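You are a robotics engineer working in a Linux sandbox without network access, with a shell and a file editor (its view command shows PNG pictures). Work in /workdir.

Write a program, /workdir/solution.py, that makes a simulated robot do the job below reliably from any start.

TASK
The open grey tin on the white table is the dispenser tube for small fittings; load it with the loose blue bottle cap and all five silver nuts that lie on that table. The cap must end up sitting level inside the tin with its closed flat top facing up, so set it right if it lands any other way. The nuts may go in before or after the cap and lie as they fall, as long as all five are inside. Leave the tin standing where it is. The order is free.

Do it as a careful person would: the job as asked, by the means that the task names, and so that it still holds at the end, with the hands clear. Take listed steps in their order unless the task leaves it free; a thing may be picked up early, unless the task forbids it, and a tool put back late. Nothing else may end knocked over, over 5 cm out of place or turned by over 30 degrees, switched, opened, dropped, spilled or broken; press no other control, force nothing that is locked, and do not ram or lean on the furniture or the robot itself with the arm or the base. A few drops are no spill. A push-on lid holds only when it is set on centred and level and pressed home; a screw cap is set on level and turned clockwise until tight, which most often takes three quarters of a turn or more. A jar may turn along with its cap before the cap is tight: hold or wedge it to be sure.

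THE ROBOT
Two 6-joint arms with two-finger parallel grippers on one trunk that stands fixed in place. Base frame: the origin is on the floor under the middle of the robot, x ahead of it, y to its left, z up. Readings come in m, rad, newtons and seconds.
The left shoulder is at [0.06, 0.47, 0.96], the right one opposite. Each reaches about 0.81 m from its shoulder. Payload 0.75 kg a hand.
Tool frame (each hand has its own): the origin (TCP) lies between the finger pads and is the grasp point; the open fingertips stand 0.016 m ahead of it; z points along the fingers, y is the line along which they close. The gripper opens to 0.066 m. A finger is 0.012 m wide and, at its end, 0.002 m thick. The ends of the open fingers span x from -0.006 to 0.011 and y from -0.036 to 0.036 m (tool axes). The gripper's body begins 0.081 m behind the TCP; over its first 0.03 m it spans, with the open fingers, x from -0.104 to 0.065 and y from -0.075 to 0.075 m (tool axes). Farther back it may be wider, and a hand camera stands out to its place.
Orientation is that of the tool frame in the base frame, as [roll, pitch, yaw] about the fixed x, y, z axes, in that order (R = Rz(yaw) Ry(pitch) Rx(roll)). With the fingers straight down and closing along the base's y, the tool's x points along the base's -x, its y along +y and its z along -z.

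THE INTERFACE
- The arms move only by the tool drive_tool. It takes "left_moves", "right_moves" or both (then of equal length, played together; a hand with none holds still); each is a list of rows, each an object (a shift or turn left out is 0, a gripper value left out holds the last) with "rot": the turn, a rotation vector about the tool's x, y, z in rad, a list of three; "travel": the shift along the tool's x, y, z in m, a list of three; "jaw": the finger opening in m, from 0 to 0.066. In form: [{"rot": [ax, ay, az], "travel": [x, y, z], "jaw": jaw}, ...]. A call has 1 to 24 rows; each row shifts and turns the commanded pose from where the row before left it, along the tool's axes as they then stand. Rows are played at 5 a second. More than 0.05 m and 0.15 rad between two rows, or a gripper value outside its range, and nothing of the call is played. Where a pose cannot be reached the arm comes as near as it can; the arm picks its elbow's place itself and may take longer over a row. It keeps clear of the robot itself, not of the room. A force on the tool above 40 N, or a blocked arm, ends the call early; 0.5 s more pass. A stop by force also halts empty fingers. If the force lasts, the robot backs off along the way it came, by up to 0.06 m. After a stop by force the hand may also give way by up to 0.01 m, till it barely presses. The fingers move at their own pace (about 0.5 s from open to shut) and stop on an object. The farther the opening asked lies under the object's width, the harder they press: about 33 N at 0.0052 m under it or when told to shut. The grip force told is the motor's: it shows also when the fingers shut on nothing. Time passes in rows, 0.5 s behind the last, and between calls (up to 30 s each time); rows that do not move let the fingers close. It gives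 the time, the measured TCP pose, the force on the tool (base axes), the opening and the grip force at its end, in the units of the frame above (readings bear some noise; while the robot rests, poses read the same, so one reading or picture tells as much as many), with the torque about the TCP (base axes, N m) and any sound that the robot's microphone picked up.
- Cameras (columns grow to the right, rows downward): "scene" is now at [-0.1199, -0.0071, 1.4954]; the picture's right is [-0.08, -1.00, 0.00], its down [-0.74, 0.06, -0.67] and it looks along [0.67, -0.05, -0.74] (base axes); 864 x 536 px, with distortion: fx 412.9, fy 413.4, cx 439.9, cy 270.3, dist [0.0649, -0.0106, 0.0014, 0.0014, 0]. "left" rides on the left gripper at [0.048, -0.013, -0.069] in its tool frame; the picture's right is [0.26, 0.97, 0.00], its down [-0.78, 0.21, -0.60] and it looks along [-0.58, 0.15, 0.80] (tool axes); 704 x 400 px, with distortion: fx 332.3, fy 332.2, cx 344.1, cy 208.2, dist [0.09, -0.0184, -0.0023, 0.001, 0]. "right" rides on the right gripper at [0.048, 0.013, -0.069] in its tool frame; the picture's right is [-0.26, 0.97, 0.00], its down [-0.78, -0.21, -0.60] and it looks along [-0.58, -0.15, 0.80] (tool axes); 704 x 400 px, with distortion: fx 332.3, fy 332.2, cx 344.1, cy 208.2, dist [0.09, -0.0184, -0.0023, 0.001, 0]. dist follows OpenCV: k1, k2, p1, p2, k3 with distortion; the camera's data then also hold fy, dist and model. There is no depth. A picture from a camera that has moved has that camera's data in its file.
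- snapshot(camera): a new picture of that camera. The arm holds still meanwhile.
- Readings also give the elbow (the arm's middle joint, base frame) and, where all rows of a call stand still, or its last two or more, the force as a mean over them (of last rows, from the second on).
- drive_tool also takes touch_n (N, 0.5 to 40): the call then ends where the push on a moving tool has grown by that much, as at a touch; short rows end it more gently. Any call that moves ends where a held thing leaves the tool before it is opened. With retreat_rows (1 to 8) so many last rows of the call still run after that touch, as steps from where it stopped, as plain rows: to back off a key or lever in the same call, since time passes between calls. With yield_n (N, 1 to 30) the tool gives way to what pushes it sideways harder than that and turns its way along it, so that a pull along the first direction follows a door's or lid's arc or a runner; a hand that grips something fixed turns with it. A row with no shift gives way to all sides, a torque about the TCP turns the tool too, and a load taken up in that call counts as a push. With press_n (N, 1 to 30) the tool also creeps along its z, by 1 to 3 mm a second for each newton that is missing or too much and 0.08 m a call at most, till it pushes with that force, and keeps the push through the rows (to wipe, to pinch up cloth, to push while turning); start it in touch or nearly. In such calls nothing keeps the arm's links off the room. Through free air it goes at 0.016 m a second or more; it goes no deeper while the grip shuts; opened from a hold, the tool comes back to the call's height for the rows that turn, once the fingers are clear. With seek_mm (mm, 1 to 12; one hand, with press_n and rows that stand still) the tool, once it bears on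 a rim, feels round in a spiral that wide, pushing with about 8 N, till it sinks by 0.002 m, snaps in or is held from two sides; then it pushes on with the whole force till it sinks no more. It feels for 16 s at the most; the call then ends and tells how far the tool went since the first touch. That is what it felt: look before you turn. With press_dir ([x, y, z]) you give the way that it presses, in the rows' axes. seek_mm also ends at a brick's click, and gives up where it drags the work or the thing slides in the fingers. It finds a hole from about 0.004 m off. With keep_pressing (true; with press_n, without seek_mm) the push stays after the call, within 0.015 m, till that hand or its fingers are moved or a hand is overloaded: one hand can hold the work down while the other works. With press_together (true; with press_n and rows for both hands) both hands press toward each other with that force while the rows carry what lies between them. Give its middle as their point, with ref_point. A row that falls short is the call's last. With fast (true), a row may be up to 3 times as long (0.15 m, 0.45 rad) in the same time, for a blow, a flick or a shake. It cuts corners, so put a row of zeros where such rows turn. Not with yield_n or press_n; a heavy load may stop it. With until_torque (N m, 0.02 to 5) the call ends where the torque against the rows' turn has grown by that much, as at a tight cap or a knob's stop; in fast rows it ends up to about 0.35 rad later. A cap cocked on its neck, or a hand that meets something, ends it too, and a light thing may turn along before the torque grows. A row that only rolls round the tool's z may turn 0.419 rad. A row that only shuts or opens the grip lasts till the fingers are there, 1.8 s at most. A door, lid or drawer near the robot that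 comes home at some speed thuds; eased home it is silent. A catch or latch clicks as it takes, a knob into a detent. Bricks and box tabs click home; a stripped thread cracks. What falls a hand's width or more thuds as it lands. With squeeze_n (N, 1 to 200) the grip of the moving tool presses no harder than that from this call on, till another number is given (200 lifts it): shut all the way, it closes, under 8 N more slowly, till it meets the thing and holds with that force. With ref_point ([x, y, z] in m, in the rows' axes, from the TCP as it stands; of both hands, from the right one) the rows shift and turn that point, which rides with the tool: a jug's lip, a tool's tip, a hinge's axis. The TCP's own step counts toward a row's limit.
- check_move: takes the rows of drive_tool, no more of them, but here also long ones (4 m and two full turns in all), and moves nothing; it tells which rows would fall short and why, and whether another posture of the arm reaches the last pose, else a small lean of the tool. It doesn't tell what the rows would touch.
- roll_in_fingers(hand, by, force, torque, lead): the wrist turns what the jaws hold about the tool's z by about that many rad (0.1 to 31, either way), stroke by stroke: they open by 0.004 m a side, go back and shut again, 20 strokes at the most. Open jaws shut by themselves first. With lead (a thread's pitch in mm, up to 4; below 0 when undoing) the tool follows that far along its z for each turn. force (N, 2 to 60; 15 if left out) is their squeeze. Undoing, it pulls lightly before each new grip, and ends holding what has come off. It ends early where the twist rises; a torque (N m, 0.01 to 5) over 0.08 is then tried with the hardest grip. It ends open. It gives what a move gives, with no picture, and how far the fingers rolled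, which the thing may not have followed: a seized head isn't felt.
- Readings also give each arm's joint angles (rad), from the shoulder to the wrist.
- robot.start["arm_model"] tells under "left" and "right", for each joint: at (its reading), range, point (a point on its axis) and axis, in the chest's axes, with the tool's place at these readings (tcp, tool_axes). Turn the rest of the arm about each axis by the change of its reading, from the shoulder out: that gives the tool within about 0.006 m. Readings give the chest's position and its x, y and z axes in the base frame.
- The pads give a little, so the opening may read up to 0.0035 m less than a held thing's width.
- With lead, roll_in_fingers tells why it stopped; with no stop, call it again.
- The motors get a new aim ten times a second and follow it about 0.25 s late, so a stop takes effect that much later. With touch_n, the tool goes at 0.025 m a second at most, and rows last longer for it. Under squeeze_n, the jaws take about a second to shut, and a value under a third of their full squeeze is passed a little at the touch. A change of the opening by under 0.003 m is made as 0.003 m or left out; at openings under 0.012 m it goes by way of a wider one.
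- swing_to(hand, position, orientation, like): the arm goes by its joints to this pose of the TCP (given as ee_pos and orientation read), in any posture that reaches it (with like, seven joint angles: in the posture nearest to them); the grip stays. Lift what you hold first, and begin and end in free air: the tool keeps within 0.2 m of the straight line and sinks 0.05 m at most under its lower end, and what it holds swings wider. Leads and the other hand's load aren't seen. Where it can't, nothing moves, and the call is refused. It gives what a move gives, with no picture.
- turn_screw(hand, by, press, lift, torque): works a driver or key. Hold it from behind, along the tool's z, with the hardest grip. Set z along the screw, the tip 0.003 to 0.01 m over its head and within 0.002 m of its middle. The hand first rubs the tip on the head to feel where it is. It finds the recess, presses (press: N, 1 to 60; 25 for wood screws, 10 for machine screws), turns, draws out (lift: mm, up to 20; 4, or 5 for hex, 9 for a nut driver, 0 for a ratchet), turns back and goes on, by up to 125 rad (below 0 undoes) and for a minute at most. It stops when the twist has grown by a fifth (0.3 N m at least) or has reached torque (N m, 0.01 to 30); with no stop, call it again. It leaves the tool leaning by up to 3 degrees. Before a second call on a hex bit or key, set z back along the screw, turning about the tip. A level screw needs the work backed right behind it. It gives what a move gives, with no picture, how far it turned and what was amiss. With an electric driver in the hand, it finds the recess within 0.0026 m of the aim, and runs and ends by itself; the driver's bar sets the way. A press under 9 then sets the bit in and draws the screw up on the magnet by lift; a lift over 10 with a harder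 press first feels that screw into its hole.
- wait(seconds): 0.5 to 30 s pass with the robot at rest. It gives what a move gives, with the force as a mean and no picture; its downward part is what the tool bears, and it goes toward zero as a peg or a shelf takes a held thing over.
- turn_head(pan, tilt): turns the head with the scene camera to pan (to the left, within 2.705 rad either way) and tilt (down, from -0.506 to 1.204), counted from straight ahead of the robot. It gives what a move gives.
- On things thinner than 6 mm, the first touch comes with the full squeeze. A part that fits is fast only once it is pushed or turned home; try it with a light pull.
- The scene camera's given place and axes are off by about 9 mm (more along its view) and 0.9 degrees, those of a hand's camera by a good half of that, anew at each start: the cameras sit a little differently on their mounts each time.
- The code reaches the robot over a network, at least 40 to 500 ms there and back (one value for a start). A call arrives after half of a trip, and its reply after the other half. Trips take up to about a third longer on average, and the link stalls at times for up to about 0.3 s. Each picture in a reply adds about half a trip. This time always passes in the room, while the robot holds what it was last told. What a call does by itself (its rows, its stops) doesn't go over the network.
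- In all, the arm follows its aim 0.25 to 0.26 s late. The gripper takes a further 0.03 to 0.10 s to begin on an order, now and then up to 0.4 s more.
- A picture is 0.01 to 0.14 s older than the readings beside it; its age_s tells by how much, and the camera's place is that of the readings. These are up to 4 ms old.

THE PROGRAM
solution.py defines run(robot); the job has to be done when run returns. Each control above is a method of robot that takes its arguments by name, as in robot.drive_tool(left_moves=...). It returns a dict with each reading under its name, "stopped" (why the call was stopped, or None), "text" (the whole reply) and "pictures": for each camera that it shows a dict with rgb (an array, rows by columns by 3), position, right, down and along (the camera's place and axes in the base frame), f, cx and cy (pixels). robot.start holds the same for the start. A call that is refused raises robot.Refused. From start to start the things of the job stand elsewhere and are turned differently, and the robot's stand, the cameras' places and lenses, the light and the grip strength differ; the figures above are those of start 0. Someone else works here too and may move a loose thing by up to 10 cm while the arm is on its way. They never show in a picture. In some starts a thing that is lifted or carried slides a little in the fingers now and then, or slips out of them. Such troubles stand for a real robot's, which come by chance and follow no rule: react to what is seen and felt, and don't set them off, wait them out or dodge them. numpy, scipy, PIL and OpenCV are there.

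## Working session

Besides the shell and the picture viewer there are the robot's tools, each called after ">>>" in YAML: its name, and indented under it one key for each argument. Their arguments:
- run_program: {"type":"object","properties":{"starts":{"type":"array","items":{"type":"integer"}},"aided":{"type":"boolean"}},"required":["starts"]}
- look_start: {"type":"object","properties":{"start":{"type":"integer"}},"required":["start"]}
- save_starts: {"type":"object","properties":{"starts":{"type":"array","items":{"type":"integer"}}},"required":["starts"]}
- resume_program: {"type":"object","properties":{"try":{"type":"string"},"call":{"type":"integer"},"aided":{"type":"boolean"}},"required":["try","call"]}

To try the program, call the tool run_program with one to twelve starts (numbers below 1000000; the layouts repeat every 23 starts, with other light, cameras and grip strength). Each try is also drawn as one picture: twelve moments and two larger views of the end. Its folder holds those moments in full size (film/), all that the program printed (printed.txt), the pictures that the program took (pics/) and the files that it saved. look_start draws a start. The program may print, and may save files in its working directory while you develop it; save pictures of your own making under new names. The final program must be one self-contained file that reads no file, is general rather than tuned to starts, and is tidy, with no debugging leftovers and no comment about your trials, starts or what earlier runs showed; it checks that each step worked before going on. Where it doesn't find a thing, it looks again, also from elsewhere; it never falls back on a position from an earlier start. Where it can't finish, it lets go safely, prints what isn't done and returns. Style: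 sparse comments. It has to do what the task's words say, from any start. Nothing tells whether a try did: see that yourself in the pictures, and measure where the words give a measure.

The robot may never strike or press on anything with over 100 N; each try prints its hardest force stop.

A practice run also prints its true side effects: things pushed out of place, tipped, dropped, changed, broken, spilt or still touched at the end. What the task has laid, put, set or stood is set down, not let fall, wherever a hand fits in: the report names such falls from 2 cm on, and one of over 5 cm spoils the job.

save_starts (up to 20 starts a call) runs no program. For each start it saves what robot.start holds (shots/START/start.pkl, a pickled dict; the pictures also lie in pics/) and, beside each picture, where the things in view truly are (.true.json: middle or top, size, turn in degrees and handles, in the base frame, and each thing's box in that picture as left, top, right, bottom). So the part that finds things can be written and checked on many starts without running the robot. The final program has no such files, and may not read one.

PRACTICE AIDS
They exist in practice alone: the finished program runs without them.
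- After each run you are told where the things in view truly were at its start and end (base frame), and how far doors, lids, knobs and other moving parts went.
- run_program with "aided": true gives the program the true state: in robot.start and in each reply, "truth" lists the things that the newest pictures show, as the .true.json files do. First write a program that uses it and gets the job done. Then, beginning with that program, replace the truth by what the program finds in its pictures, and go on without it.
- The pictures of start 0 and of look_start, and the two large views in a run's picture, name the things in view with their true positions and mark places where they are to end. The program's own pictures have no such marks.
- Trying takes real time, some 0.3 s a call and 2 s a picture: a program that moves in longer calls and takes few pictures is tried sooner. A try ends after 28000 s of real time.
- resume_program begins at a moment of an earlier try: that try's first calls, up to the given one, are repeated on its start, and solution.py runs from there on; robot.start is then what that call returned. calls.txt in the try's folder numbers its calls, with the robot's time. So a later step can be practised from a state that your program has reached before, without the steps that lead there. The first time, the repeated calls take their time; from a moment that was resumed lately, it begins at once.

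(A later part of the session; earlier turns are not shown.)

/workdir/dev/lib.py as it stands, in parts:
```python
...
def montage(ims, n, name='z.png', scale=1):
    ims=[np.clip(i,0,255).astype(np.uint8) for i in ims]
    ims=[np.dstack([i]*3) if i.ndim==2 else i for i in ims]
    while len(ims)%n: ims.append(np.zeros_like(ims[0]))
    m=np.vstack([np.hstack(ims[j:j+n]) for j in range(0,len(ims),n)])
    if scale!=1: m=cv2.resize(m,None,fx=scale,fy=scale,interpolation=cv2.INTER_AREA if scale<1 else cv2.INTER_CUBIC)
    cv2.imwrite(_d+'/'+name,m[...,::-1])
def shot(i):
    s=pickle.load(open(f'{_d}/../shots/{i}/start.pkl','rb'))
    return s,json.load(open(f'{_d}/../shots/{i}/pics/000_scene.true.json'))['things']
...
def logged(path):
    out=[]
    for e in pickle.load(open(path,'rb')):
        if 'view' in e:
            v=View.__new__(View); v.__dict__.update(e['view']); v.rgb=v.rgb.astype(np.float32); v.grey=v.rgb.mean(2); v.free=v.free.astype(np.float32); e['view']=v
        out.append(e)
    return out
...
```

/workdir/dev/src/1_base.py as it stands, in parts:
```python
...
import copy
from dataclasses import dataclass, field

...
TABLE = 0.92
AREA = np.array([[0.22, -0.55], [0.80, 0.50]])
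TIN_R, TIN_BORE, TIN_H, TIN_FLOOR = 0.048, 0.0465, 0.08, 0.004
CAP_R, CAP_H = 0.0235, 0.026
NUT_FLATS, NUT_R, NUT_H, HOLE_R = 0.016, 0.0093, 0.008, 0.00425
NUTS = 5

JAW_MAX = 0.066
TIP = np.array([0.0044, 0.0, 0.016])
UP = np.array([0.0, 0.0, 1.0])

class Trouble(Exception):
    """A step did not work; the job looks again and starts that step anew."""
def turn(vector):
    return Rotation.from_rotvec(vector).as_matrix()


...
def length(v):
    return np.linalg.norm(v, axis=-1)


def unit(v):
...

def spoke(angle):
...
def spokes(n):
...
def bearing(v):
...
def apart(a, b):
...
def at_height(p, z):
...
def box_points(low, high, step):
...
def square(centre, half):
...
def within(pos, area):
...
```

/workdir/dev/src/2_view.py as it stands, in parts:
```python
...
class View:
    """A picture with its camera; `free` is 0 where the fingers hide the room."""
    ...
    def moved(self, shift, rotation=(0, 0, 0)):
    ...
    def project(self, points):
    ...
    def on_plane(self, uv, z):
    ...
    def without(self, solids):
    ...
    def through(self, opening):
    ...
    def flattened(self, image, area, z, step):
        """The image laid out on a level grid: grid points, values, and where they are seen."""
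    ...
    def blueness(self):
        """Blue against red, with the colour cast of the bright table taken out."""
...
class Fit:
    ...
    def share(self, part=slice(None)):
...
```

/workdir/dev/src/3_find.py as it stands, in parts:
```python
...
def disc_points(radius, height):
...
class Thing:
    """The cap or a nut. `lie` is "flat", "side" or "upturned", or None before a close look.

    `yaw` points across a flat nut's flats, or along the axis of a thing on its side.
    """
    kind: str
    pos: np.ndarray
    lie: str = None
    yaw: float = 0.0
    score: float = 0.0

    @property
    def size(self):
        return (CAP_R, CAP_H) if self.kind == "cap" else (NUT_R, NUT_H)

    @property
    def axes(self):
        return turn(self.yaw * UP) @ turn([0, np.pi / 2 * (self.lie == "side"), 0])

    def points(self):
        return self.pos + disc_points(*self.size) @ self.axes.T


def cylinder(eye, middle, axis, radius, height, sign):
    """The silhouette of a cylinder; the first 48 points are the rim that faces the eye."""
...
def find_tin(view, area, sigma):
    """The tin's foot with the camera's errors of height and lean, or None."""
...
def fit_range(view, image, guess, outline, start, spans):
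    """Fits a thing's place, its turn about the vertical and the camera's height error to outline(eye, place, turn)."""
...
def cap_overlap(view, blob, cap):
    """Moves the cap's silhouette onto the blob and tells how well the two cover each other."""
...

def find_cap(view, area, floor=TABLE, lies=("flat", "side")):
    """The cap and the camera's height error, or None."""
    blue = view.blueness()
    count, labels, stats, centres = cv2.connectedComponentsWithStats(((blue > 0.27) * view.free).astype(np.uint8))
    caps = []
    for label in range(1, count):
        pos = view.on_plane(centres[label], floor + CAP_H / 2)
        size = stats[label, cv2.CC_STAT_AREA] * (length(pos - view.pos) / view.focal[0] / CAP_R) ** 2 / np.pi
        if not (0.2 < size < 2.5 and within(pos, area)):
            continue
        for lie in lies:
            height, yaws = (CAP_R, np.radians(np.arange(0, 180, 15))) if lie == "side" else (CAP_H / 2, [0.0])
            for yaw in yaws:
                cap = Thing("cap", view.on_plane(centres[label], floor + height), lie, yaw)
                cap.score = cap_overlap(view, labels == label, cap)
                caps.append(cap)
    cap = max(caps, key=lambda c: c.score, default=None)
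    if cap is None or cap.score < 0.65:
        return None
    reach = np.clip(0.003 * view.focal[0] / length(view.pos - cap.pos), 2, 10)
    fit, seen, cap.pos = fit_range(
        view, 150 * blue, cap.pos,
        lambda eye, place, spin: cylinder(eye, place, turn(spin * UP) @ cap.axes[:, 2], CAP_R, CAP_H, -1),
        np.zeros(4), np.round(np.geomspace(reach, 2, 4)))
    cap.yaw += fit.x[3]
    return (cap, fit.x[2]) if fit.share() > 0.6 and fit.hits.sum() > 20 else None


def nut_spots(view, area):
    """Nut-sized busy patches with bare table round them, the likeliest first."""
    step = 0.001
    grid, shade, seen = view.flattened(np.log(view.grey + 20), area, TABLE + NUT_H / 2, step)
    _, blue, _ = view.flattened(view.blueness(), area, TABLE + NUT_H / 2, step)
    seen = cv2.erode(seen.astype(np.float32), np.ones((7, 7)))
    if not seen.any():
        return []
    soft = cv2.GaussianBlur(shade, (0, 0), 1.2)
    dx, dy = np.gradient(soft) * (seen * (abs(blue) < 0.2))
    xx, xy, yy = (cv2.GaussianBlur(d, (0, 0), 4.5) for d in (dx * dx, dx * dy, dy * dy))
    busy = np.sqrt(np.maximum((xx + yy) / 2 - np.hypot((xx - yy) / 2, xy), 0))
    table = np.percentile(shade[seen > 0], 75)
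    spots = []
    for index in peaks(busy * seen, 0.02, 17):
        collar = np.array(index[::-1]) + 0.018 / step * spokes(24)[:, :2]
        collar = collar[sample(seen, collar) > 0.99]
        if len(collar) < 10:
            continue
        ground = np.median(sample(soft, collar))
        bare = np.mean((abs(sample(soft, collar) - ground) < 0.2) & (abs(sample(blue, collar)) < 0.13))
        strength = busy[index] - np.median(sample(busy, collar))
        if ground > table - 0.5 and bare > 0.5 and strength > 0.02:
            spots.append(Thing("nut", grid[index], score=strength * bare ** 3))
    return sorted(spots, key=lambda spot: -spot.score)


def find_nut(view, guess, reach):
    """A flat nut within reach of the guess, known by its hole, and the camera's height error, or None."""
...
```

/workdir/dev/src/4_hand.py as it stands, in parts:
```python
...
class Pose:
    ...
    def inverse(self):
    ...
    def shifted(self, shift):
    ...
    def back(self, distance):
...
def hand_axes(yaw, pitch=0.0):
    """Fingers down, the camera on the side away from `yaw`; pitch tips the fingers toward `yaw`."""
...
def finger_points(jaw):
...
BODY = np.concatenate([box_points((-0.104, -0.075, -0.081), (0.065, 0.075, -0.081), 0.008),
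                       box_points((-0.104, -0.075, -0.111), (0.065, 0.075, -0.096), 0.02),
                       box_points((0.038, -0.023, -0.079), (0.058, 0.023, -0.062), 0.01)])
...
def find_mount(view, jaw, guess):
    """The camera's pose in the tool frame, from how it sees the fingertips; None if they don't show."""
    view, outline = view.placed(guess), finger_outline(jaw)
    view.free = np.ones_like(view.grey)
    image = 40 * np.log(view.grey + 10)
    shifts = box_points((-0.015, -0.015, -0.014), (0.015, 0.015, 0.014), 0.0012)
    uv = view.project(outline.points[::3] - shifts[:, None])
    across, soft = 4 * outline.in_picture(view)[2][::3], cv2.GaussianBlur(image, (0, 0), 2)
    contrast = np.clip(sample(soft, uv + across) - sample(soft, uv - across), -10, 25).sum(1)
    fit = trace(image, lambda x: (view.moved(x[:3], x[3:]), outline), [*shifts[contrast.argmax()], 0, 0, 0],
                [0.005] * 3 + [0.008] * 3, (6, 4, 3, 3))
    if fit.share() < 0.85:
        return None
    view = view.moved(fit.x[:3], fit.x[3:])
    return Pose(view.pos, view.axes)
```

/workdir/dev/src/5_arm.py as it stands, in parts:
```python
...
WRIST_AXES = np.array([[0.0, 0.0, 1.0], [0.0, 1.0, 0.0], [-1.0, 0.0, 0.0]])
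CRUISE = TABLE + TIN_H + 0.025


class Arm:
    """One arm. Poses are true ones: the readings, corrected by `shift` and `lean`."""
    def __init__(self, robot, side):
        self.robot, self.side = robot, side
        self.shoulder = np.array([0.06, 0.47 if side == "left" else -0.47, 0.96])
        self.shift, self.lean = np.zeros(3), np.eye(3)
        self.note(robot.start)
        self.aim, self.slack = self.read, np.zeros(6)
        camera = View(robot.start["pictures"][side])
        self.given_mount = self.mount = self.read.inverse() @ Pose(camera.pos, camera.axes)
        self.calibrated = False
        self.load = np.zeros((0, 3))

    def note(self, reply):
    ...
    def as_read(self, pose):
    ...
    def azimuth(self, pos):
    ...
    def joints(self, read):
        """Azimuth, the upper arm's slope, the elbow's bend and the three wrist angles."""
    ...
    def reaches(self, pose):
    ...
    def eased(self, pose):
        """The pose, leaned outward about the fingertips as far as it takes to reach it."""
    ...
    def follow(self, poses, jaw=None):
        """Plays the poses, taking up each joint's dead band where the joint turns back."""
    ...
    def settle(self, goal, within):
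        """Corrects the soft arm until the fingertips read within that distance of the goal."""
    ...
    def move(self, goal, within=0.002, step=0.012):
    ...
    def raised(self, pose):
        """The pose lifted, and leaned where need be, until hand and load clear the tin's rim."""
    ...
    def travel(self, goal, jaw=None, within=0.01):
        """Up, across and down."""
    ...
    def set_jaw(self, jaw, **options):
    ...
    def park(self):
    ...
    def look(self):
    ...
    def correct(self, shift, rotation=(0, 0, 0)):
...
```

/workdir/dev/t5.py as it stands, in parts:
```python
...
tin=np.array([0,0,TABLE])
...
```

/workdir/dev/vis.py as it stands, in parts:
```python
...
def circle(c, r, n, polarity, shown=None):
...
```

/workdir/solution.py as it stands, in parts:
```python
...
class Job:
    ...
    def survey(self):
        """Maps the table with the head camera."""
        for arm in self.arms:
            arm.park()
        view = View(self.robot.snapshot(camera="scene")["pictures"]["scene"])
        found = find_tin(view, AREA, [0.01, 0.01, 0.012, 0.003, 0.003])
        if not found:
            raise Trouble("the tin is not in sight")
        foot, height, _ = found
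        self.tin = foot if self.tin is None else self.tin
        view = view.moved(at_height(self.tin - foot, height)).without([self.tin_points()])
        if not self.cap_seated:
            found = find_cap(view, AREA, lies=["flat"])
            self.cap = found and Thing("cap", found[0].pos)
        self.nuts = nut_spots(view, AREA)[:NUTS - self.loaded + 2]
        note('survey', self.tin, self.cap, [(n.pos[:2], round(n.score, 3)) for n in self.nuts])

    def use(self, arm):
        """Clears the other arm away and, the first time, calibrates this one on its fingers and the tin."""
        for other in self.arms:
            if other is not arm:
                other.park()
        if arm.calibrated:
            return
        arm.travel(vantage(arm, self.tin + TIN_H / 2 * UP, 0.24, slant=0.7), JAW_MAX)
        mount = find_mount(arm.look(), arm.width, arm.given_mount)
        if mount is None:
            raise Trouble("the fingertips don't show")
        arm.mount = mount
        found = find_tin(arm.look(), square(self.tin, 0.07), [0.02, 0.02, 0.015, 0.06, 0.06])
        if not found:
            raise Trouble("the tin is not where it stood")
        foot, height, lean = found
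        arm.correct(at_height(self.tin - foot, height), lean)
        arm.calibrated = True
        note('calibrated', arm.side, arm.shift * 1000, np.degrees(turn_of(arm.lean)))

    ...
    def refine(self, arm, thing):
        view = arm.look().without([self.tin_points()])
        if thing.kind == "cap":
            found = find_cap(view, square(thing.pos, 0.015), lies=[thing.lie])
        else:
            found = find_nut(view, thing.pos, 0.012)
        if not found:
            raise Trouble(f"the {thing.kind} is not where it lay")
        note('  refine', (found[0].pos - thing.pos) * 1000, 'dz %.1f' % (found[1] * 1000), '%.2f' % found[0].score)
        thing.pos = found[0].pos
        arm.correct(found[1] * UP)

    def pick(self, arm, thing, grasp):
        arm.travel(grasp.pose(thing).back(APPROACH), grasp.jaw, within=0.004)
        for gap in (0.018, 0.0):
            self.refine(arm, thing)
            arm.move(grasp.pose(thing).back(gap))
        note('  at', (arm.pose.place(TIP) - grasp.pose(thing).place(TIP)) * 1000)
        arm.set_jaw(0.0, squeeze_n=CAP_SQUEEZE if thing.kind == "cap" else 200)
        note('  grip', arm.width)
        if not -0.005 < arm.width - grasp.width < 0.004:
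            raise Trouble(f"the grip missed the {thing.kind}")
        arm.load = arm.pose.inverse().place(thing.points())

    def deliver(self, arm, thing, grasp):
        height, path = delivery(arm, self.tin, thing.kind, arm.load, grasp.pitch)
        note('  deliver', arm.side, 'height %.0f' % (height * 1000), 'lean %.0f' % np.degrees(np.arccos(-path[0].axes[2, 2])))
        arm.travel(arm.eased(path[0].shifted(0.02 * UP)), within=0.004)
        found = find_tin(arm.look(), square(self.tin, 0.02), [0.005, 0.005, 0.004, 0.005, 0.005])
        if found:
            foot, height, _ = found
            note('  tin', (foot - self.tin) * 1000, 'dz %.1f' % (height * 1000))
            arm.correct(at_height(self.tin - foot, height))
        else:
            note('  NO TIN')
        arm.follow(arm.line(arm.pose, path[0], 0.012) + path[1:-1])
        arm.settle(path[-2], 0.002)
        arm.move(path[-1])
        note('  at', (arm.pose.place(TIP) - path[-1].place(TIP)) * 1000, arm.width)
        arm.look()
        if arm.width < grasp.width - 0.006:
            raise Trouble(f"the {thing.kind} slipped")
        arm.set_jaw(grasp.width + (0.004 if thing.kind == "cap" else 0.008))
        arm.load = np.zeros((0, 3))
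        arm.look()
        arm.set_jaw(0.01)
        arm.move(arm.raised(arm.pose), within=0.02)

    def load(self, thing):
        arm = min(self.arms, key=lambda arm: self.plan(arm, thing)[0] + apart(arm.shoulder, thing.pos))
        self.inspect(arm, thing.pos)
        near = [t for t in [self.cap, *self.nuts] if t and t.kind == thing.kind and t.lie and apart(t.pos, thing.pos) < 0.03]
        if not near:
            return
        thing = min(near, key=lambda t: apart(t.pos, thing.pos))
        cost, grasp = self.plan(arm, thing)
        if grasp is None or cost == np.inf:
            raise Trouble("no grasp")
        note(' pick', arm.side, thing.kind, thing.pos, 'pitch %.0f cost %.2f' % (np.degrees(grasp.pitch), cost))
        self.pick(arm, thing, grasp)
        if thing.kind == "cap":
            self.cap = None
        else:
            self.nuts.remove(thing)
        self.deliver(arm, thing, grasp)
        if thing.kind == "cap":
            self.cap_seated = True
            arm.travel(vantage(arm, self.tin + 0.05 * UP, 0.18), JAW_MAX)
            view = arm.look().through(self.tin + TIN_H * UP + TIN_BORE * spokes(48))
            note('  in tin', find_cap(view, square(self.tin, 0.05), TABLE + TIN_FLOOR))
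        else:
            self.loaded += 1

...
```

View /workdir/dev/z.png

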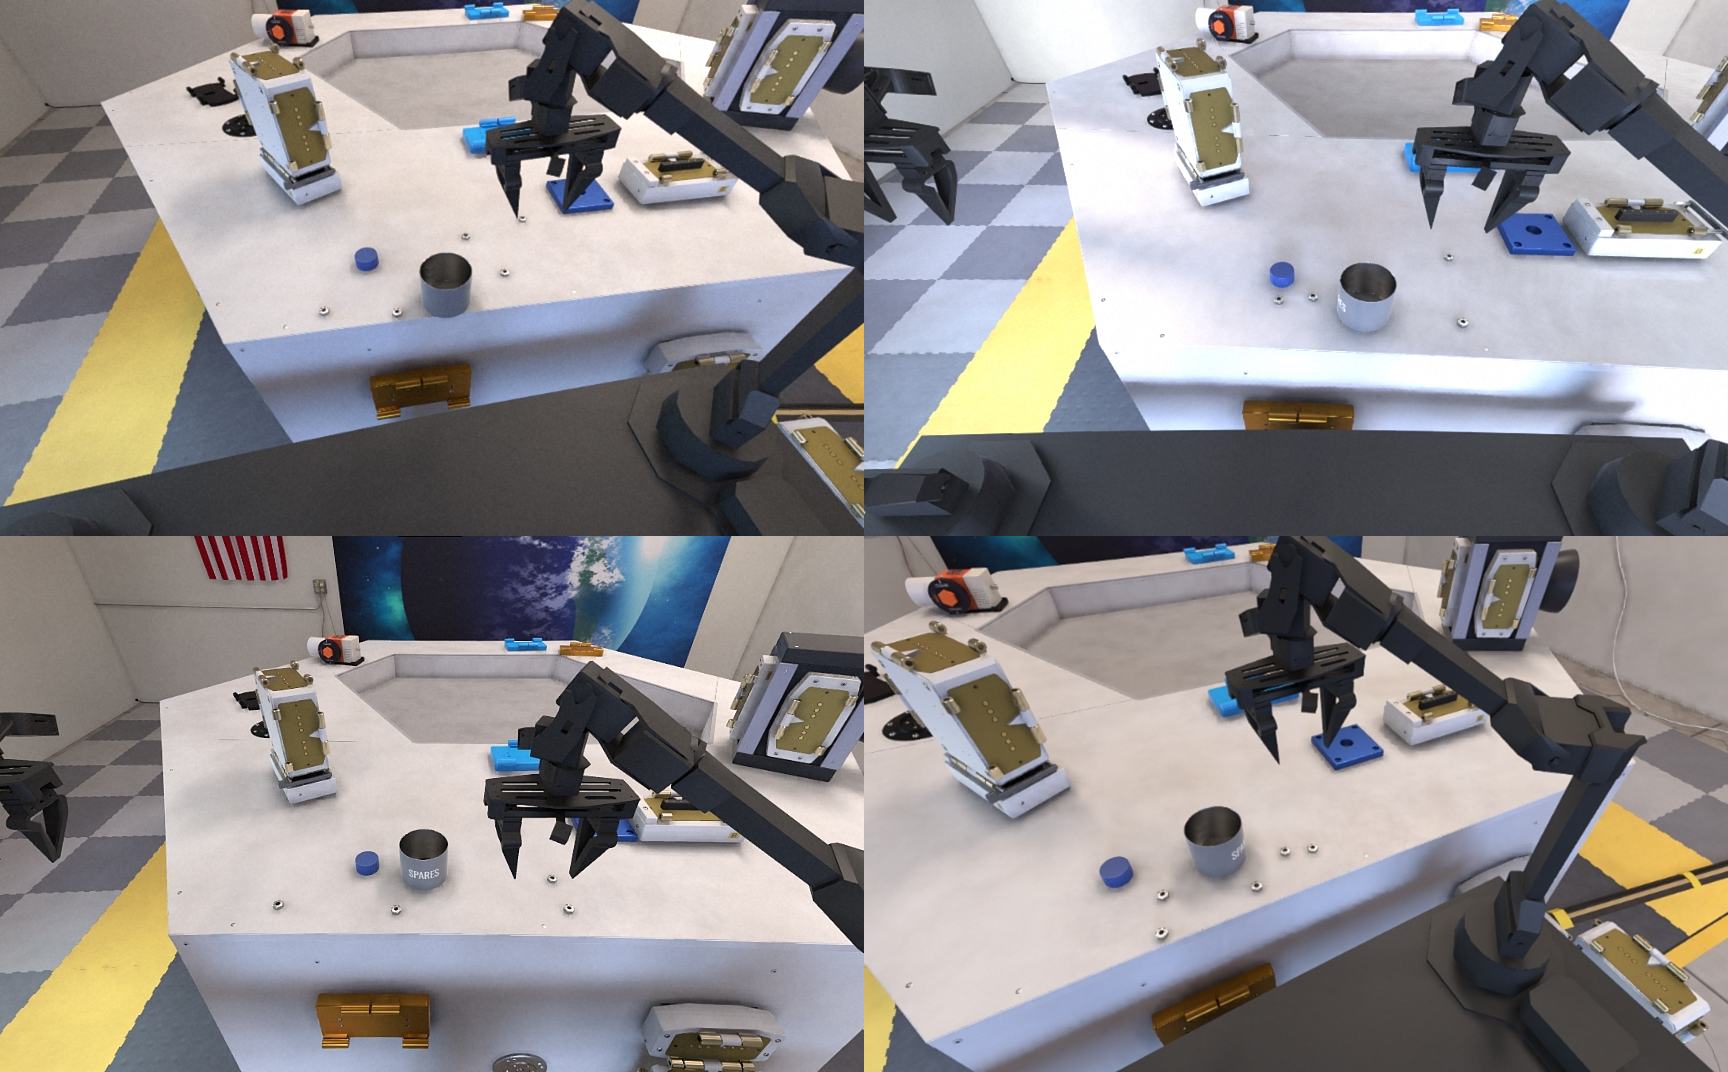

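```bash
cd /workdir/dev; cp -r src src_v1
cat > src/6_plan.py <<'E'
# ---------------------------------------------------------------- planning

APPROACH = 0.045
CAP_GRIP, CAP_SQUEEZE = 0.008, 20
NUT_RELEASE = 0.045
RELEASE_LIMIT = {"cap": 0.042, "nut": 0.05}
PITCHES = np.radians(np.arange(-40, 56, 5))
TWISTS = np.array([0, -0.6, 0.6, -1.2, 1.2, -1.8, 1.8, -2.3, 2.3, -2.75, 2.75])


def gap_to(points, foot, radius, height, bore=-np.inf):
    """The points' least distance from a cylinder, or a tube, that stands on its foot."""
    far = apart(points, foot)
    side, over = np.maximum(far - radius, bore - far), points[:, 2] - foot[2] - height
    return np.where((side > 0) & (over > 0), np.hypot(side, over), np.maximum(side, over)).min()


def leaning(arm, target, lean, twist):
    """Fingers leaning away from the arm's shoulder, and twisted about their own length."""
    return hand_axes(arm.azimuth(target), lean) @ turn(-twist * UP)


def swung(axes, yaw):
    """The hand turned about the vertical to that yaw, so that what it holds keeps its tilt."""
    return turn((yaw - bearing(-axes[:, 0])) * UP) @ axes


def cheapest(options):
    return min(options, key=lambda option: option[0], default=(np.inf, None))


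def vantage(arm, target, distance, slant=0.0, tin=None):
    """A pose from which the camera sees the target between the fingertips at about that slant, or None."""
    options = []
    for twist in TWISTS:
        for lean in np.radians(np.arange(-25, 46, 5)):
            axes = leaning(arm, target, lean, twist)
            ray = axes @ unit(TIP - arm.mount.pos)
            pose = Pose(target - distance * ray - axes @ arm.mount.pos, axes)
            farther = max(CRUISE - arm.points(pose)[:, 2].min(), 0) / max(-ray[2], 0.1)
            pose = pose.shifted(-farther * ray)
            sight = target - np.linspace(0, 0.2, 40)[:, None] * ray
            hidden = tin is not None and gap_to(sight, tin, TIN_R, TIN_H) < 0.02
            if arm.reaches(pose):
                options.append((abs(np.arccos(-ray[2]) - slant) + 0.2 * abs(twist) + 2 * farther + hidden, pose))
    return cheapest(options)[1]


def way_in(arm, tin, axes, jaw, load, floor, aside):
    """How low the load gets in the tin, and the poses that sink it there; `aside` is a share of the play."""
    cloud, body = np.concatenate([finger_points(jaw), load]) @ axes.T, BODY @ axes.T
    lowest, path = cloud[:, 2].min(), []
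    for level in np.arange(TIN_H - 0.004, floor - 1e-6, -0.001):
        z = TABLE + level - lowest
        inside = cloud[cloud[:, 2] + z < TABLE + TIN_H + 0.001, :2]
        centre, radius = cv2.minEnclosingCircle(1000 * inside.astype(np.float32))
        play = TIN_BORE - 0.0025 - radius / 1000
        pose = Pose(at_height(tin[:2] - np.array(centre) / 1000, z) + min(play, 0.015) * aside, axes)
        if play < 0 or gap_to(body + pose.pos, tin, TIN_R, TIN_H) < 0.005:
            break
        if not path and not arm.reaches(pose):
            break
        path.append(pose)
    path = path[::-8][::-1]
    if not path or not all(map(arm.reaches, path)):
        return np.inf, None
    return path[-1].pos[2] + lowest - TABLE, path


def delivery(arm, tin, grasp, load, aside=np.zeros(3)):
    """The lowest way into the tin: its height and its poses. The cap goes in level."""
    options = []
    if grasp.kind == "cap":
        for twist in TWISTS:
            axes = swung(grasp.axes, arm.azimuth(tin) + twist)
            height, path = way_in(arm, tin, axes, grasp.loose, load, TIN_FLOOR, aside)
            options.append((height + 0.001 * abs(twist), path))
    else:
        for lean in np.radians(np.arange(0, 53, 2.5)):
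            height, path = way_in(arm, tin, leaning(arm, tin, lean, 0), grasp.loose, load, NUT_RELEASE, aside)
            options.append((height, path))
            if path:
                break
    return cheapest(options)


@dataclass
class Grasp:
    """A way to take a thing: the fingertips go to `offset` from its middle, opened by `jaw`.

    With `release`, the thing goes back on the table, the hand tilted like these axes; else into the tin.
    """
    kind: str
    axes: np.ndarray
    offset: np.ndarray
    jaw: float
    width: float
    release: np.ndarray = None

    @property
    def pitch(self):
        return np.arctan2(-self.axes[2, 0], -self.axes[2, 2])

    @property
    def loose(self):
        return self.width + (0.004 if self.kind == "cap" else 0.008)

    def pose(self, thing):
        return Pose(thing.pos + self.offset - self.axes @ TIP, self.axes)

    def load(self, thing):
        return self.pose(thing).inverse().place(thing.points())


def table_grasps(arm, thing):
    """A nut by its flats, or its faces if it stands; the cap across its width, at its middle if it is to be turned."""
    for pitch in PITCHES:
        if thing.kind == "nut" and thing.lie == "side":
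            for yaw in thing.yaw + np.radians([90, 270]):
                yield Grasp("nut", hand_axes(yaw, pitch), -0.002 * UP, 0.034, NUT_H)
        elif thing.kind == "nut":
            rise = 0.005 * abs(np.sin(pitch)) + 0.0005 - NUT_H / 2
            for yaw in thing.yaw + np.radians(np.arange(30, 360, 60)):
                yield Grasp("nut", hand_axes(yaw, pitch), rise * UP, 0.034, NUT_FLATS)
        else:
            for yaw in thing.yaw + np.radians([0, 180]) if thing.lie == "side" else arm.azimuth(thing.pos) + TWISTS:
                axes = hand_axes(yaw, pitch)
                offset = (CAP_H / 2 - CAP_GRIP) * UP if thing.ready else 0.005 * axes[:, 2]
                yield Grasp("cap", axes, offset, JAW_MAX, 2 * CAP_R)


def tin_grasps(cap):
    """An upturned cap by its wall, one on its side by its top and rim: a wider hand doesn't get that deep."""
    leans = [np.zeros(3)] + [angle * way for angle in (0.08, 0.16, 0.24, 0.32, 0.4) for way in spokes(12)]
    for lean in leans:
        if cap.lie == "side":
            for yaw in cap.yaw + np.radians([90, 270]):
                yield Grasp("cap", turn(lean) @ hand_axes(yaw), (CAP_R - 0.008) * UP, CAP_H + 0.009, CAP_H)
        else:
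            for way in spokes(12):
                offset = (CAP_R - CAP_WALL / 2) * way + (CAP_H / 2 - 0.008) * UP
                for yaw in bearing(way) + np.radians([90, 270]):
                    yield Grasp("cap", turn(lean) @ hand_axes(yaw), offset, 0.012, CAP_WALL)


def turnings(cap, grasp):
    """Releases that roll the cap a quarter turn toward top up, each with the angle it falls short by."""
    ahead = np.sign(-grasp.axes[:, 0] @ spoke(np.array(cap.yaw)))
    for sense, slack in [(ahead, 0.45)] if cap.lie == "side" else [(1, 0.1), (-1, 0.1)]:
        pitch = np.clip(grasp.pitch + sense * np.pi / 2, PITCHES[0], PITCHES[-1])
        short = np.pi / 2 - abs(pitch - grasp.pitch)
        if short < slack:
            yield short, hand_axes(0.0, pitch)


def clearance(pose, jaw, way_out, tin, others):
    """How far the hand keeps from the tin, the table and the other things on its last stretch."""
    fingers, body = pose.place(finger_points(jaw)), pose.place(BODY)
    hand = np.concatenate([fingers, body])
    hand = np.concatenate([hand + d * way_out for d in (0, APPROACH / 2, APPROACH)])
    gaps = [gap_to(hand, tin, TIN_R, TIN_H, TIN_BORE) - 0.001, body[:, 2].min() - TABLE - 0.008]
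    for other in others:
        radius, height = other.size
        gaps.append(gap_to(hand, at_height(other.pos, TABLE), radius, 2 * radius if other.lie == "side" else height))
    return min(gaps)


def grasp_options(arm, thing, tin, others):
    """Grasps within reach and clear of everything else, each with a cost."""
    inside = apart(thing.pos, tin) < TIN_BORE
    options = []
    for grasp in tin_grasps(thing) if inside else table_grasps(arm, thing):
        pose, way_out = grasp.pose(thing), UP if inside else -grasp.axes[:, 2]
        if not (arm.reaches(pose) and arm.reaches(pose.shifted(APPROACH * way_out))):
            continue
        gap = clearance(pose, grasp.jaw, way_out, tin, others)
        if gap > 0.002:
            lean, twist = np.arccos(-grasp.axes[2, 2]), arm.joints(arm.as_read(pose))[5]
            options.append((lean + 0.08 * abs(twist) + 60 * max(0.012 - gap, 0), grasp))
    return options


def resting_pose(arm, axes, load, places, tin, others):
    """A pose that sets the load on the first of these places that the hand gets to, or None."""
    for place in places:
        for twist in TWISTS:
            turned = swung(axes, arm.azimuth(place) + twist)
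            cloud = load @ turned.T
            pose = Pose(at_height(place - cloud.mean(0), TABLE + 0.001 - cloud[:, 2].min()), turned)
            if (arm.reaches(pose) and arm.reaches(pose.shifted(APPROACH * UP))
                    and clearance(pose, JAW_MAX, UP, tin, others) > 0.005):
                return pose
    return None


E
cat > src/7_job.py <<'E'
# ---------------------------------------------------------------- the job

CAP_STEPS, NUT_STEPS = 14, 24
DETOUR = 10
SURE_SPOT = 0.035


class Job:
    def __init__(self, robot):
        self.robot = robot
        self.arms = [Arm(robot, "left"), Arm(robot, "right")]
        self.head = tuple(robot.start["head pan, tilt"])
        self.tin = None
        self.things, self.bare, self.out_of_reach = [], [], []
        self.held = None
        self.cap_seated = False
        self.loaded = self.lost_over_tin = 0

    # ------------------------------------------------------------ looking

    def tin_points(self):
        return self.tin + TIN_H / 2 * UP + disc_points(TIN_R, TIN_H)

    def in_tin(self, place):
        return apart(place, self.tin) < TIN_BORE

    def others(self, thing):
        return [other for other in self.things if other is not thing]

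    def nearest_arm(self, place):
        return min(self.arms, key=lambda arm: apart(arm.shoulder, place))

    def survey(self, pan=None):
        """Maps the table with the head camera."""
        for arm in self.arms:
            arm.park()
        if pan is not None:
            self.robot.turn_head(pan=pan, tilt=HEAD_TILT)
        view = View(self.robot.snapshot(camera="scene")["pictures"]["scene"])
        found = find_tin(view, AREA, [0.01, 0.01, 0.012, 0.003, 0.003])
        if not found:
            return
        foot, height, _ = found
        if self.tin is None or apart(foot, self.tin) > 0.025:
            self.tin = foot
        view = view.moved(at_height(self.tin - foot, height)).without([self.tin_points()])
        self.things = nut_spots(view, AREA)[:NUTS - self.loaded + 2]
        if not self.cap_seated:
            self.things += [Thing("cap", cap.pos, score=cap.score) for cap in cap_spots(view, AREA, TABLE)]
        self.bare = bare_places(view, self.tin + np.array([[0, -0.22, 0], [0.16, 0.22, 0]]))
        note('survey', self.tin, [(n.kind, n.pos[:2], round(float(n.score), 3)) for n in self.things], len(self.bare))

    def align(self, arm, sigma):
        """Corrects the arm by how its camera sees the tin."""
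        found = find_tin(arm.look(), square(self.tin, 0.035), sigma)
        if not found:
            raise Trouble("the tin is not where it stood")
        foot, height, lean = found
        arm.correct(at_height(self.tin - foot, height), lean)
        note('  align', arm.side, (foot - self.tin) * 1000, 'dz %.1f' % (height * 1000), np.degrees(lean))

    def use(self, arm):
        """Clears the other arm away and, the first time, calibrates this one on its fingers and the tin."""
        for other in self.arms:
            if other is not arm:
                other.park()
        if not arm.calibrated:
            self.aim(arm, self.tin + TIN_H / 2 * UP, 0.24, slant=0.7)
            arm.mount = find_mount(arm.look(), arm.width, arm.given_mount)
            self.align(arm, [0.02, 0.02, 0.015, 0.06, 0.06])
            arm.calibrated = True

    def aim(self, arm, target, distance, **options):
        pose = vantage(arm, target, distance, **options)
        if pose is None:
            raise Trouble(f"the {arm.side} hand gets no view of that place")
        arm.travel(pose, JAW_MAX)

    def inspect(self, arm, place):
        """Looks closely at a place and brings the map up to date with what shows there."""
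        self.things = [old for old in self.things if apart(old.pos, place) > 0.015]
        self.use(arm)
        if self.in_tin(place):
            self.aim(arm, self.tin + 0.05 * UP, 0.18)
            self.align(arm, FINE)
            view = arm.look().through(self.tin + TIN_H * UP + TIN_BORE * spokes(48))
            found = [find_cap(view, square(self.tin, 0.04), TABLE + TIN_FLOOR)]
        else:
            self.aim(arm, place, 0.2, tin=self.tin)
            view, area = arm.look().without([self.tin_points()]), square(place, 0.13)
            found = [find_nut(view, spot.pos, 0.006) for spot in nut_spots(view, area)]
            found += [] if self.cap_seated else [find_cap(view, area, TABLE)]
        seen = [thing for thing, _ in filter(None, found)]
        self.things = seen + [old for old in self.things
                              if all(apart(old.pos, new.pos) > 0.02 or old.kind != new.kind for new in seen)]
        note('inspect', arm.side, place[:2], [(n.kind, n.lie, n.pos[:2], round(float(n.score), 2)) for n in seen])
        return seen

    def searches(self, kind):
        """Ever wider searches; it pauses after each."""
        yield
        self.survey()
        yield
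        if kind == "nut" and self.loaded >= NUTS:
            return
        if kind == "cap" and self.tin is not None:
            self.things.append(Thing("cap", self.tin))
            yield
        for pan in (0.35, -0.35, 0.0):
            self.survey(pan)
            yield
        if self.tin is None:
            return
        places = [*(self.tin + 0.09 * spokes(4)), *box_points((0.34, -0.36, TABLE), (0.58, 0.36, TABLE), 0.145)]
        for place in places:
            arm = self.nearest_arm(place)
            if not self.in_tin(place) and vantage(arm, place, 0.2):
                self.inspect(arm, place)
                yield

    def candidates(self, kind):
        floor = SURE_SPOT if kind == "nut" and self.loaded >= NUTS else 0
        return [thing for thing in self.things if thing.kind == kind and thing.score >= floor
                and all(apart(thing.pos, place) > 0.02 for place in self.out_of_reach)]

    def find(self, kind):
        """The next thing of this kind and the arm that has just looked at it, or None."""
        for _ in self.searches(kind):
            while self.candidates(kind):
                guess = max(self.candidates(kind), key=lambda thing: thing.score)
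                arm = self.nearest_arm(guess.pos) if self.in_tin(guess.pos) else self.choose(guess)[0]
                near = [thing for thing in self.inspect(arm, guess.pos)
                        if thing.kind == kind and apart(thing.pos, guess.pos) < 0.03]
                if near:
                    return min(near, key=lambda thing: apart(thing.pos, guess.pos)), arm
        return None

    # ------------------------------------------------------------ deciding

    def resting_pose(self, arm, thing, axes, load):
        """Where to set a thing down: on bare table, handy for the arm that is nearest to the tin."""
        shoulder, others = self.nearest_arm(self.tin).shoulder, self.others(thing)
        places = [place for place in self.bare if apart(place, self.tin) > 0.11
                  and all(apart(place, other.pos) > 0.06 for other in others)]
        places.sort(key=lambda place: abs(apart(place, shoulder) - 0.44) + max(0.16 - apart(place, self.tin), 0))
        return resting_pose(arm, axes, load, places, self.tin, others)

    def plan(self, arm, thing):
        """The best grasp with this arm, and its cost: into the tin, else turned over, else to a better place."""
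        handy = apart(arm.shoulder, self.tin) < apart(self.nearest_arm(self.tin).shoulder, self.tin) + 0.04
        options, heights = [], {}
        for cost, grasp in grasp_options(arm, thing, self.tin, self.others(thing)):
            options.append((cost + DETOUR, replace(grasp, release=grasp.axes)))
            if thing.ready:
                key = round(grasp.pitch, 2) if thing.kind == "cap" else None
                if key not in heights:
                    heights[key] = delivery(arm, self.tin, grasp, grasp.load(thing))[0]
                if handy or heights[key] <= RELEASE_LIMIT[thing.kind]:
                    options.append((cost + 40 * heights[key], grasp))
            elif not self.in_tin(thing.pos):
                options += [(cost + 3 * short, replace(grasp, release=axes)) for short, axes in turnings(thing, grasp)]
        for cost, grasp in sorted(options, key=lambda option: option[0])[:40]:
            if cost < np.inf and (grasp.release is None or self.resting_pose(arm, thing, grasp.release, grasp.load(thing))):
                return cost, grasp
        return np.inf, None

    def choose(self, thing, favourite=None):
        """The better arm for a thing, and its grasp or None."""
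        plans = [(arm, *self.plan(arm, thing)) for arm in self.arms]
        arm, _, grasp = min(plans, key=lambda plan: (plan[1] - 2 * (plan[0] is favourite), apart(plan[0].shoulder, thing.pos)))
        return arm, grasp

    # ------------------------------------------------------------ handling

    def refine(self, arm, thing):
        view = arm.look().without([self.tin_points()])
        if thing.kind == "cap":
            found = find_cap(view, square(thing.pos, 0.015), TABLE)
        else:
            found = find_nut(view, thing.pos, 0.012)
        if not found:
            raise Trouble(f"the {thing.kind} is not where it lay")
        note('  refine', (found[0].pos - thing.pos) * 1000, 'dz %.1f' % (found[1] * 1000), '%.2f' % found[0].score, found[0].lie)
        thing.pos = found[0].pos
        arm.correct(found[1] * UP)

    def enter(self, arm, path, jaw=None):
        """Aligns over the tin and sinks along the path."""
        arm.travel(arm.eased(path[0].shifted(0.02 * UP)), jaw, within=0.004)
        self.align(arm, FINE)
        arm.move(path[0])
        for pose in path[1:]:
            arm.follow([pose])
        arm.settle(path[-1], 0.002)
        note('  at', (arm.pose.place(TIP) - path[-1].place(TIP)) * 1000, arm.width)

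    def pick(self, arm, thing, grasp):
        if self.in_tin(thing.pos):
            pose = grasp.pose(thing)
            depth = TABLE + TIN_H - pose.place(TIP)[2]
            self.enter(arm, [pose.shifted(rise * UP) for rise in np.linspace(depth, 0, 5)], grasp.jaw)
        else:
            arm.travel(grasp.pose(thing).back(APPROACH), grasp.jaw, within=0.004)
            for gap in (0.018, 0.0):
                self.refine(arm, thing)
                arm.move(grasp.pose(thing).back(gap))
            note('  at', (arm.pose.place(TIP) - grasp.pose(thing).place(TIP)) * 1000)
        arm.set_jaw(0.0, squeeze_n=CAP_SQUEEZE if thing.kind == "cap" else 200)
        note('  grip', arm.width)
        if not -0.005 < arm.width - grasp.width < 0.004:
            arm.set_jaw(grasp.jaw)
            raise Trouble(f"the grip missed the {thing.kind}")
        arm.load = arm.pose.inverse().place(thing.points())
        self.held = arm, thing, grasp
        self.things.remove(thing)

    def release(self, jaw):
        arm, thing, grasp = self.held
        if arm.width < grasp.width - 0.005:
            raise Trouble(f"the {thing.kind} has slipped out of the fingers")
        arm.set_jaw(jaw)
        arm.load, self.held = NO_LOAD, None

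    def set_down(self, axes):
        arm, thing, grasp = self.held
        pose = self.resting_pose(arm, thing, axes, arm.load)
        if pose is None:
            raise Trouble(f"there is no room to set the {thing.kind} down")
        place = pose.place(arm.load.mean(0))
        note('  set down', place)
        arm.travel(pose.shifted(0.02 * UP), within=0.004)
        arm.move(pose)
        self.release(grasp.jaw)
        self.things.append(Thing(thing.kind, at_height(place, TABLE + thing.size[1] / 2), score=1.0))

    def deliver(self):
        arm, thing, grasp = self.held
        # Each nut gets its own spot, so that they don't stack up under the fingers.
        aside = 0.7 * spoke(np.array(2.5 * self.loaded)) * (thing.kind == "nut")
        height, path = delivery(arm, self.tin, grasp, arm.load, aside)
        if path is None:
            raise Trouble(f"the {arm.side} arm doesn't get into the tin")
        note('  deliver', arm.side, 'height %.0f' % (height * 1000), 'lean %.0f' % np.degrees(np.arccos(-path[0].axes[2, 2])))
        self.enter(arm, path)
        self.release(grasp.loose)
        if thing.kind == "cap":
            self.things.append(Thing("cap", self.tin, score=1.0))
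        else:
            self.loaded += 1
        arm.follow(path[-2::-1] + [arm.raised(path[0])])

    def carry(self, thing, seen_by):
        arm, grasp = self.choose(thing, seen_by)
        if grasp is None:
            print(f"No grasp gets the {thing.kind} at {thing.pos[:2].round(3)}.")
            self.out_of_reach.append(thing.pos)
            return
        note(' pick', arm.side, thing.kind, thing.lie, thing.pos, 'pitch %.0f' % np.degrees(grasp.pitch), 'into tin' if grasp.release is None else 'to table')
        self.use(arm)
        self.pick(arm, thing, grasp)
        if grasp.release is None:
            self.deliver()
        else:
            self.set_down(grasp.release)

    def empty_hand(self):
        """After trouble: sets down what is still held."""
        if self.held is None:
            return
        arm, thing, grasp = self.held
        arm.set_jaw(0.0)
        if arm.width > grasp.width - 0.005:
            self.set_down(grasp.axes)
        else:
            self.lost_over_tin += thing.kind == "nut" and apart(arm.pose.pos, self.tin) < TIN_R + 0.03
            arm.load, self.held = NO_LOAD, None

    # ------------------------------------------------------------ the whole

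    def cap_step(self):
        """Brings the cap one step nearer to its seat; False when nothing is left to do."""
        found = self.find("cap")
        if found and self.in_tin(found[0].pos) and found[0].lie == "flat":
            self.cap_seated = True
            self.things.remove(found[0])
        elif found:
            self.carry(*found)
        return bool(found) and not self.cap_seated

    def nut_step(self):
        found = self.find("nut")
        if found:
            self.carry(*found)
        return bool(found)

    def stand_clear(self):
        for arm in self.arms:
            arm.park()

    def persist(self, step, tries):
        """Repeats a step while it finds work. After trouble it begins with empty hands and a new map."""
        troubled = False
        for _ in range(tries):
            try:
                self.empty_hand()
                if troubled:
                    self.things, troubled = [], False
                if not step():
                    return
            except (Trouble, self.robot.Refused) as trouble:
                print(f"Trying again: {trouble}.")
                note('TROUBLE', trouble)
                troubled = True

    def work(self):
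        self.persist(self.cap_step, CAP_STEPS)
        self.persist(self.nut_step, NUT_STEPS)
        self.persist(self.stand_clear, 3)
        print(self.cap_seated, self.loaded, self.lost_over_tin)


def run(robot):
    Job(robot).work()
E
python - <<'E'
import re
def sub(path, a, b, n=1):
    s=open(path).read(); assert a in s, (path,a); open(path,'w').write(s.replace(a,b,n))
sub('src/1_base.py','from dataclasses import dataclass, field','from dataclasses import dataclass, replace')
sub('src/1_base.py','CAP_R, CAP_H = 0.0235, 0.026','CAP_R, CAP_H, CAP_WALL = 0.0235, 0.026, 0.002')
sub('src/1_base.py','JAW_MAX = 0.066\n','JAW_MAX = 0.066\nHEAD_TILT = 0.82\n')
sub('src/5_arm.py','self.load = np.zeros((0, 3))','self.load = NO_LOAD')
sub('src/5_arm.py','CRUISE = TABLE + TIN_H + 0.025\n','CRUISE = TABLE + TIN_H + 0.025\nNO_LOAD = np.zeros((0, 3))\n')
sub('src/4_hand.py','''    if fit.share() < 0.85:
        return None
''','''    if fit.share() < 0.85:
        raise Trouble("the hand camera doesn't show the fingertips")
''')
sub('src/4_hand.py',"from how it sees the fingertips; None if they don't show.","from how it sees the fingertips.")
sub('src/7_job.py','DETOUR = 10\n','DETOUR = 10\nFINE = [0.005, 0.005, 0.004, 0.005, 0.005]\n')
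sub('src/3_find.py','''    @property
    def axes(self):''','''    @property
    def ready(self):
        """Whether it can go into the tin as it lies."""
        return self.kind == "nut" or self.lie in ("flat", None)

    @property
    def axes(self):''')
s=open('src/3_find.py').read()
a=s.index('def find_cap('); b=s.index('def nut_spots')
s=s[:a]+'''def cap_spots(view, area, floor):
    """Blue patches with the cap's outline, the likeliest first."""
    blue = view.blueness()
    count, labels, stats, centres = cv2.connectedComponentsWithStats(((blue > 0.27) * view.free).astype(np.uint8))
    spots = []
    for label in range(1, count):
        pos = view.on_plane(centres[label], floor + CAP_H / 2)
        size = stats[label, cv2.CC_STAT_AREA] * (length(pos - view.pos) / view.focal[0] / CAP_R) ** 2 / np.pi
        if not (0.2 < size < 2.5 and within(pos, area)):
            continue
        caps = [Thing("cap", pos, "flat")] + [Thing("cap", view.on_plane(centres[label], floor + CAP_R), "side", yaw)
                                              for yaw in np.radians(np.arange(0, 180, 15))]
        for cap in caps:
            cap.score = cap_overlap(view, labels == label, cap)
        spots.append(max(caps, key=lambda cap: cap.score))
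    return sorted((cap for cap in spots if cap.score > 0.65), key=lambda cap: -cap.score)


def find_cap(view, area, floor):
    """The cap and the camera's height error, or None."""
    for cap in cap_spots(view, area, floor):
        reach = np.clip(0.003 * view.focal[0] / length(view.pos - cap.pos), 2, 10)
        fit, seen, cap.pos = fit_range(
            view, 150 * view.blueness(), cap.pos,
            lambda eye, place, spin: cylinder(eye, place, turn(spin * UP) @ cap.axes[:, 2], CAP_R, CAP_H, -1),
            np.zeros(4), np.round(np.geomspace(reach, 2, 4)))
        cap.yaw += fit.x[3]
        if fit.share() > 0.6 and fit.hits.sum() > 20:
            return cap, fit.x[2]
    return None


def bare_places(view, corners):
    """Places between these corners with nothing but table round them."""
    step, room = 0.002, 0.04
    area = corners[:, :2] + np.array([[-room], [room]])
    grid, shade, seen = view.flattened(np.log(view.grey + 20), area, TABLE, step)
    shade = cv2.GaussianBlur(shade, (0, 0), 1)
    plain = seen & (abs(shade - cv2.blur(shade, (15, 15))) < 0.1) & (shade > np.percentile(shade, 75) - 0.5)
    margin = cv2.distanceTransform(np.pad(plain.astype(np.uint8), 1), cv2.DIST_L2, 3)[1:-1, 1:-1] * step
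    return list(grid[::10, ::10][margin[::10, ::10] > 0.9 * room])


'''+s[b:]
open('src/3_find.py','w').write(s)
E
cat > t1.py <<'E'
from lib import *
np.set_printoptions(precision=3)
ims=[]
for i in (4,7,16,10,3,0):
    s,t=shot(i); v=View(s['pictures']['scene'])
    foot,h,_=find_tin(v,AREA,[0.01, 0.01, 0.012, 0.003, 0.003])
    v=v.moved(h*UP).without([foot+TIN_H/2*UP+disc_points(TIN_R,TIN_H)])
    b=bare_places(v,foot+np.array([[0, -0.22, 0], [0.16, 0.22, 0]]))
    im=v.rgb.astype(np.uint8).copy()
    for p in b: cv2.circle(im,tuple(v.project(p).astype(int)),2,(255,0,0),-1)
    ims.append(im[100:420,180:700]); print(i,len(b),cap_spots(v,AREA,TABLE))
montage(ims,3)
L=logged('../runs/009_start3/log.pkl')+logged('../runs/009_start0/log.pkl')
ims=[]
for e in L:
    if e['tag']=='load':
        v=e['view']; b=v.blueness(); ims+=[v.rgb*1.6,np.clip(b*400+100,0,255)]
montage(ims,2,'z2.png')
E
python t1.py
```

```text
4 68 [Thing(kind='cap', pos=array([0.477, 0.025, 0.944]), lie='side', yaw=np.float64(1.3089969389957472), score=np.float64(0.8497757847533632))]
7 56 [Thing(kind='cap', pos=array([0.432, 0.047, 0.944]), lie='side', yaw=np.float64(1.0471975511965976), score=np.float64(0.8860294117647058))]
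16 50 [Thing(kind='cap', pos=array([0.527, 0.132, 0.944]), lie='side', yaw=np.float64(1.3089969389957472), score=np.float64(0.8850102669404517)), Thing(kind='cap', pos=array([ 0.621, -0.438,  0.944]), lie='side', yaw=np.float64(1.3089969389957472), score=np.float64(0.7750556792873051))]
10 87 [Thing(kind='cap', pos=array([0.418, 0.025, 0.944]), lie='side', yaw=np.float64(1.0471975511965976), score=np.float64(0.8734793187347932))]
3 36 [Thing(kind='cap', pos=array([0.465, 0.165, 0.944]), lie='side', yaw=np.float64(1.3089969389957472), score=np.float64(0.8251533742331288))]
0 69 [Thing(kind='cap', pos=array([0.516, 0.098, 0.944]), lie='side', yaw=np.float64(1.3089969389957472), score=np.float64(0.8660194174757282))]
```

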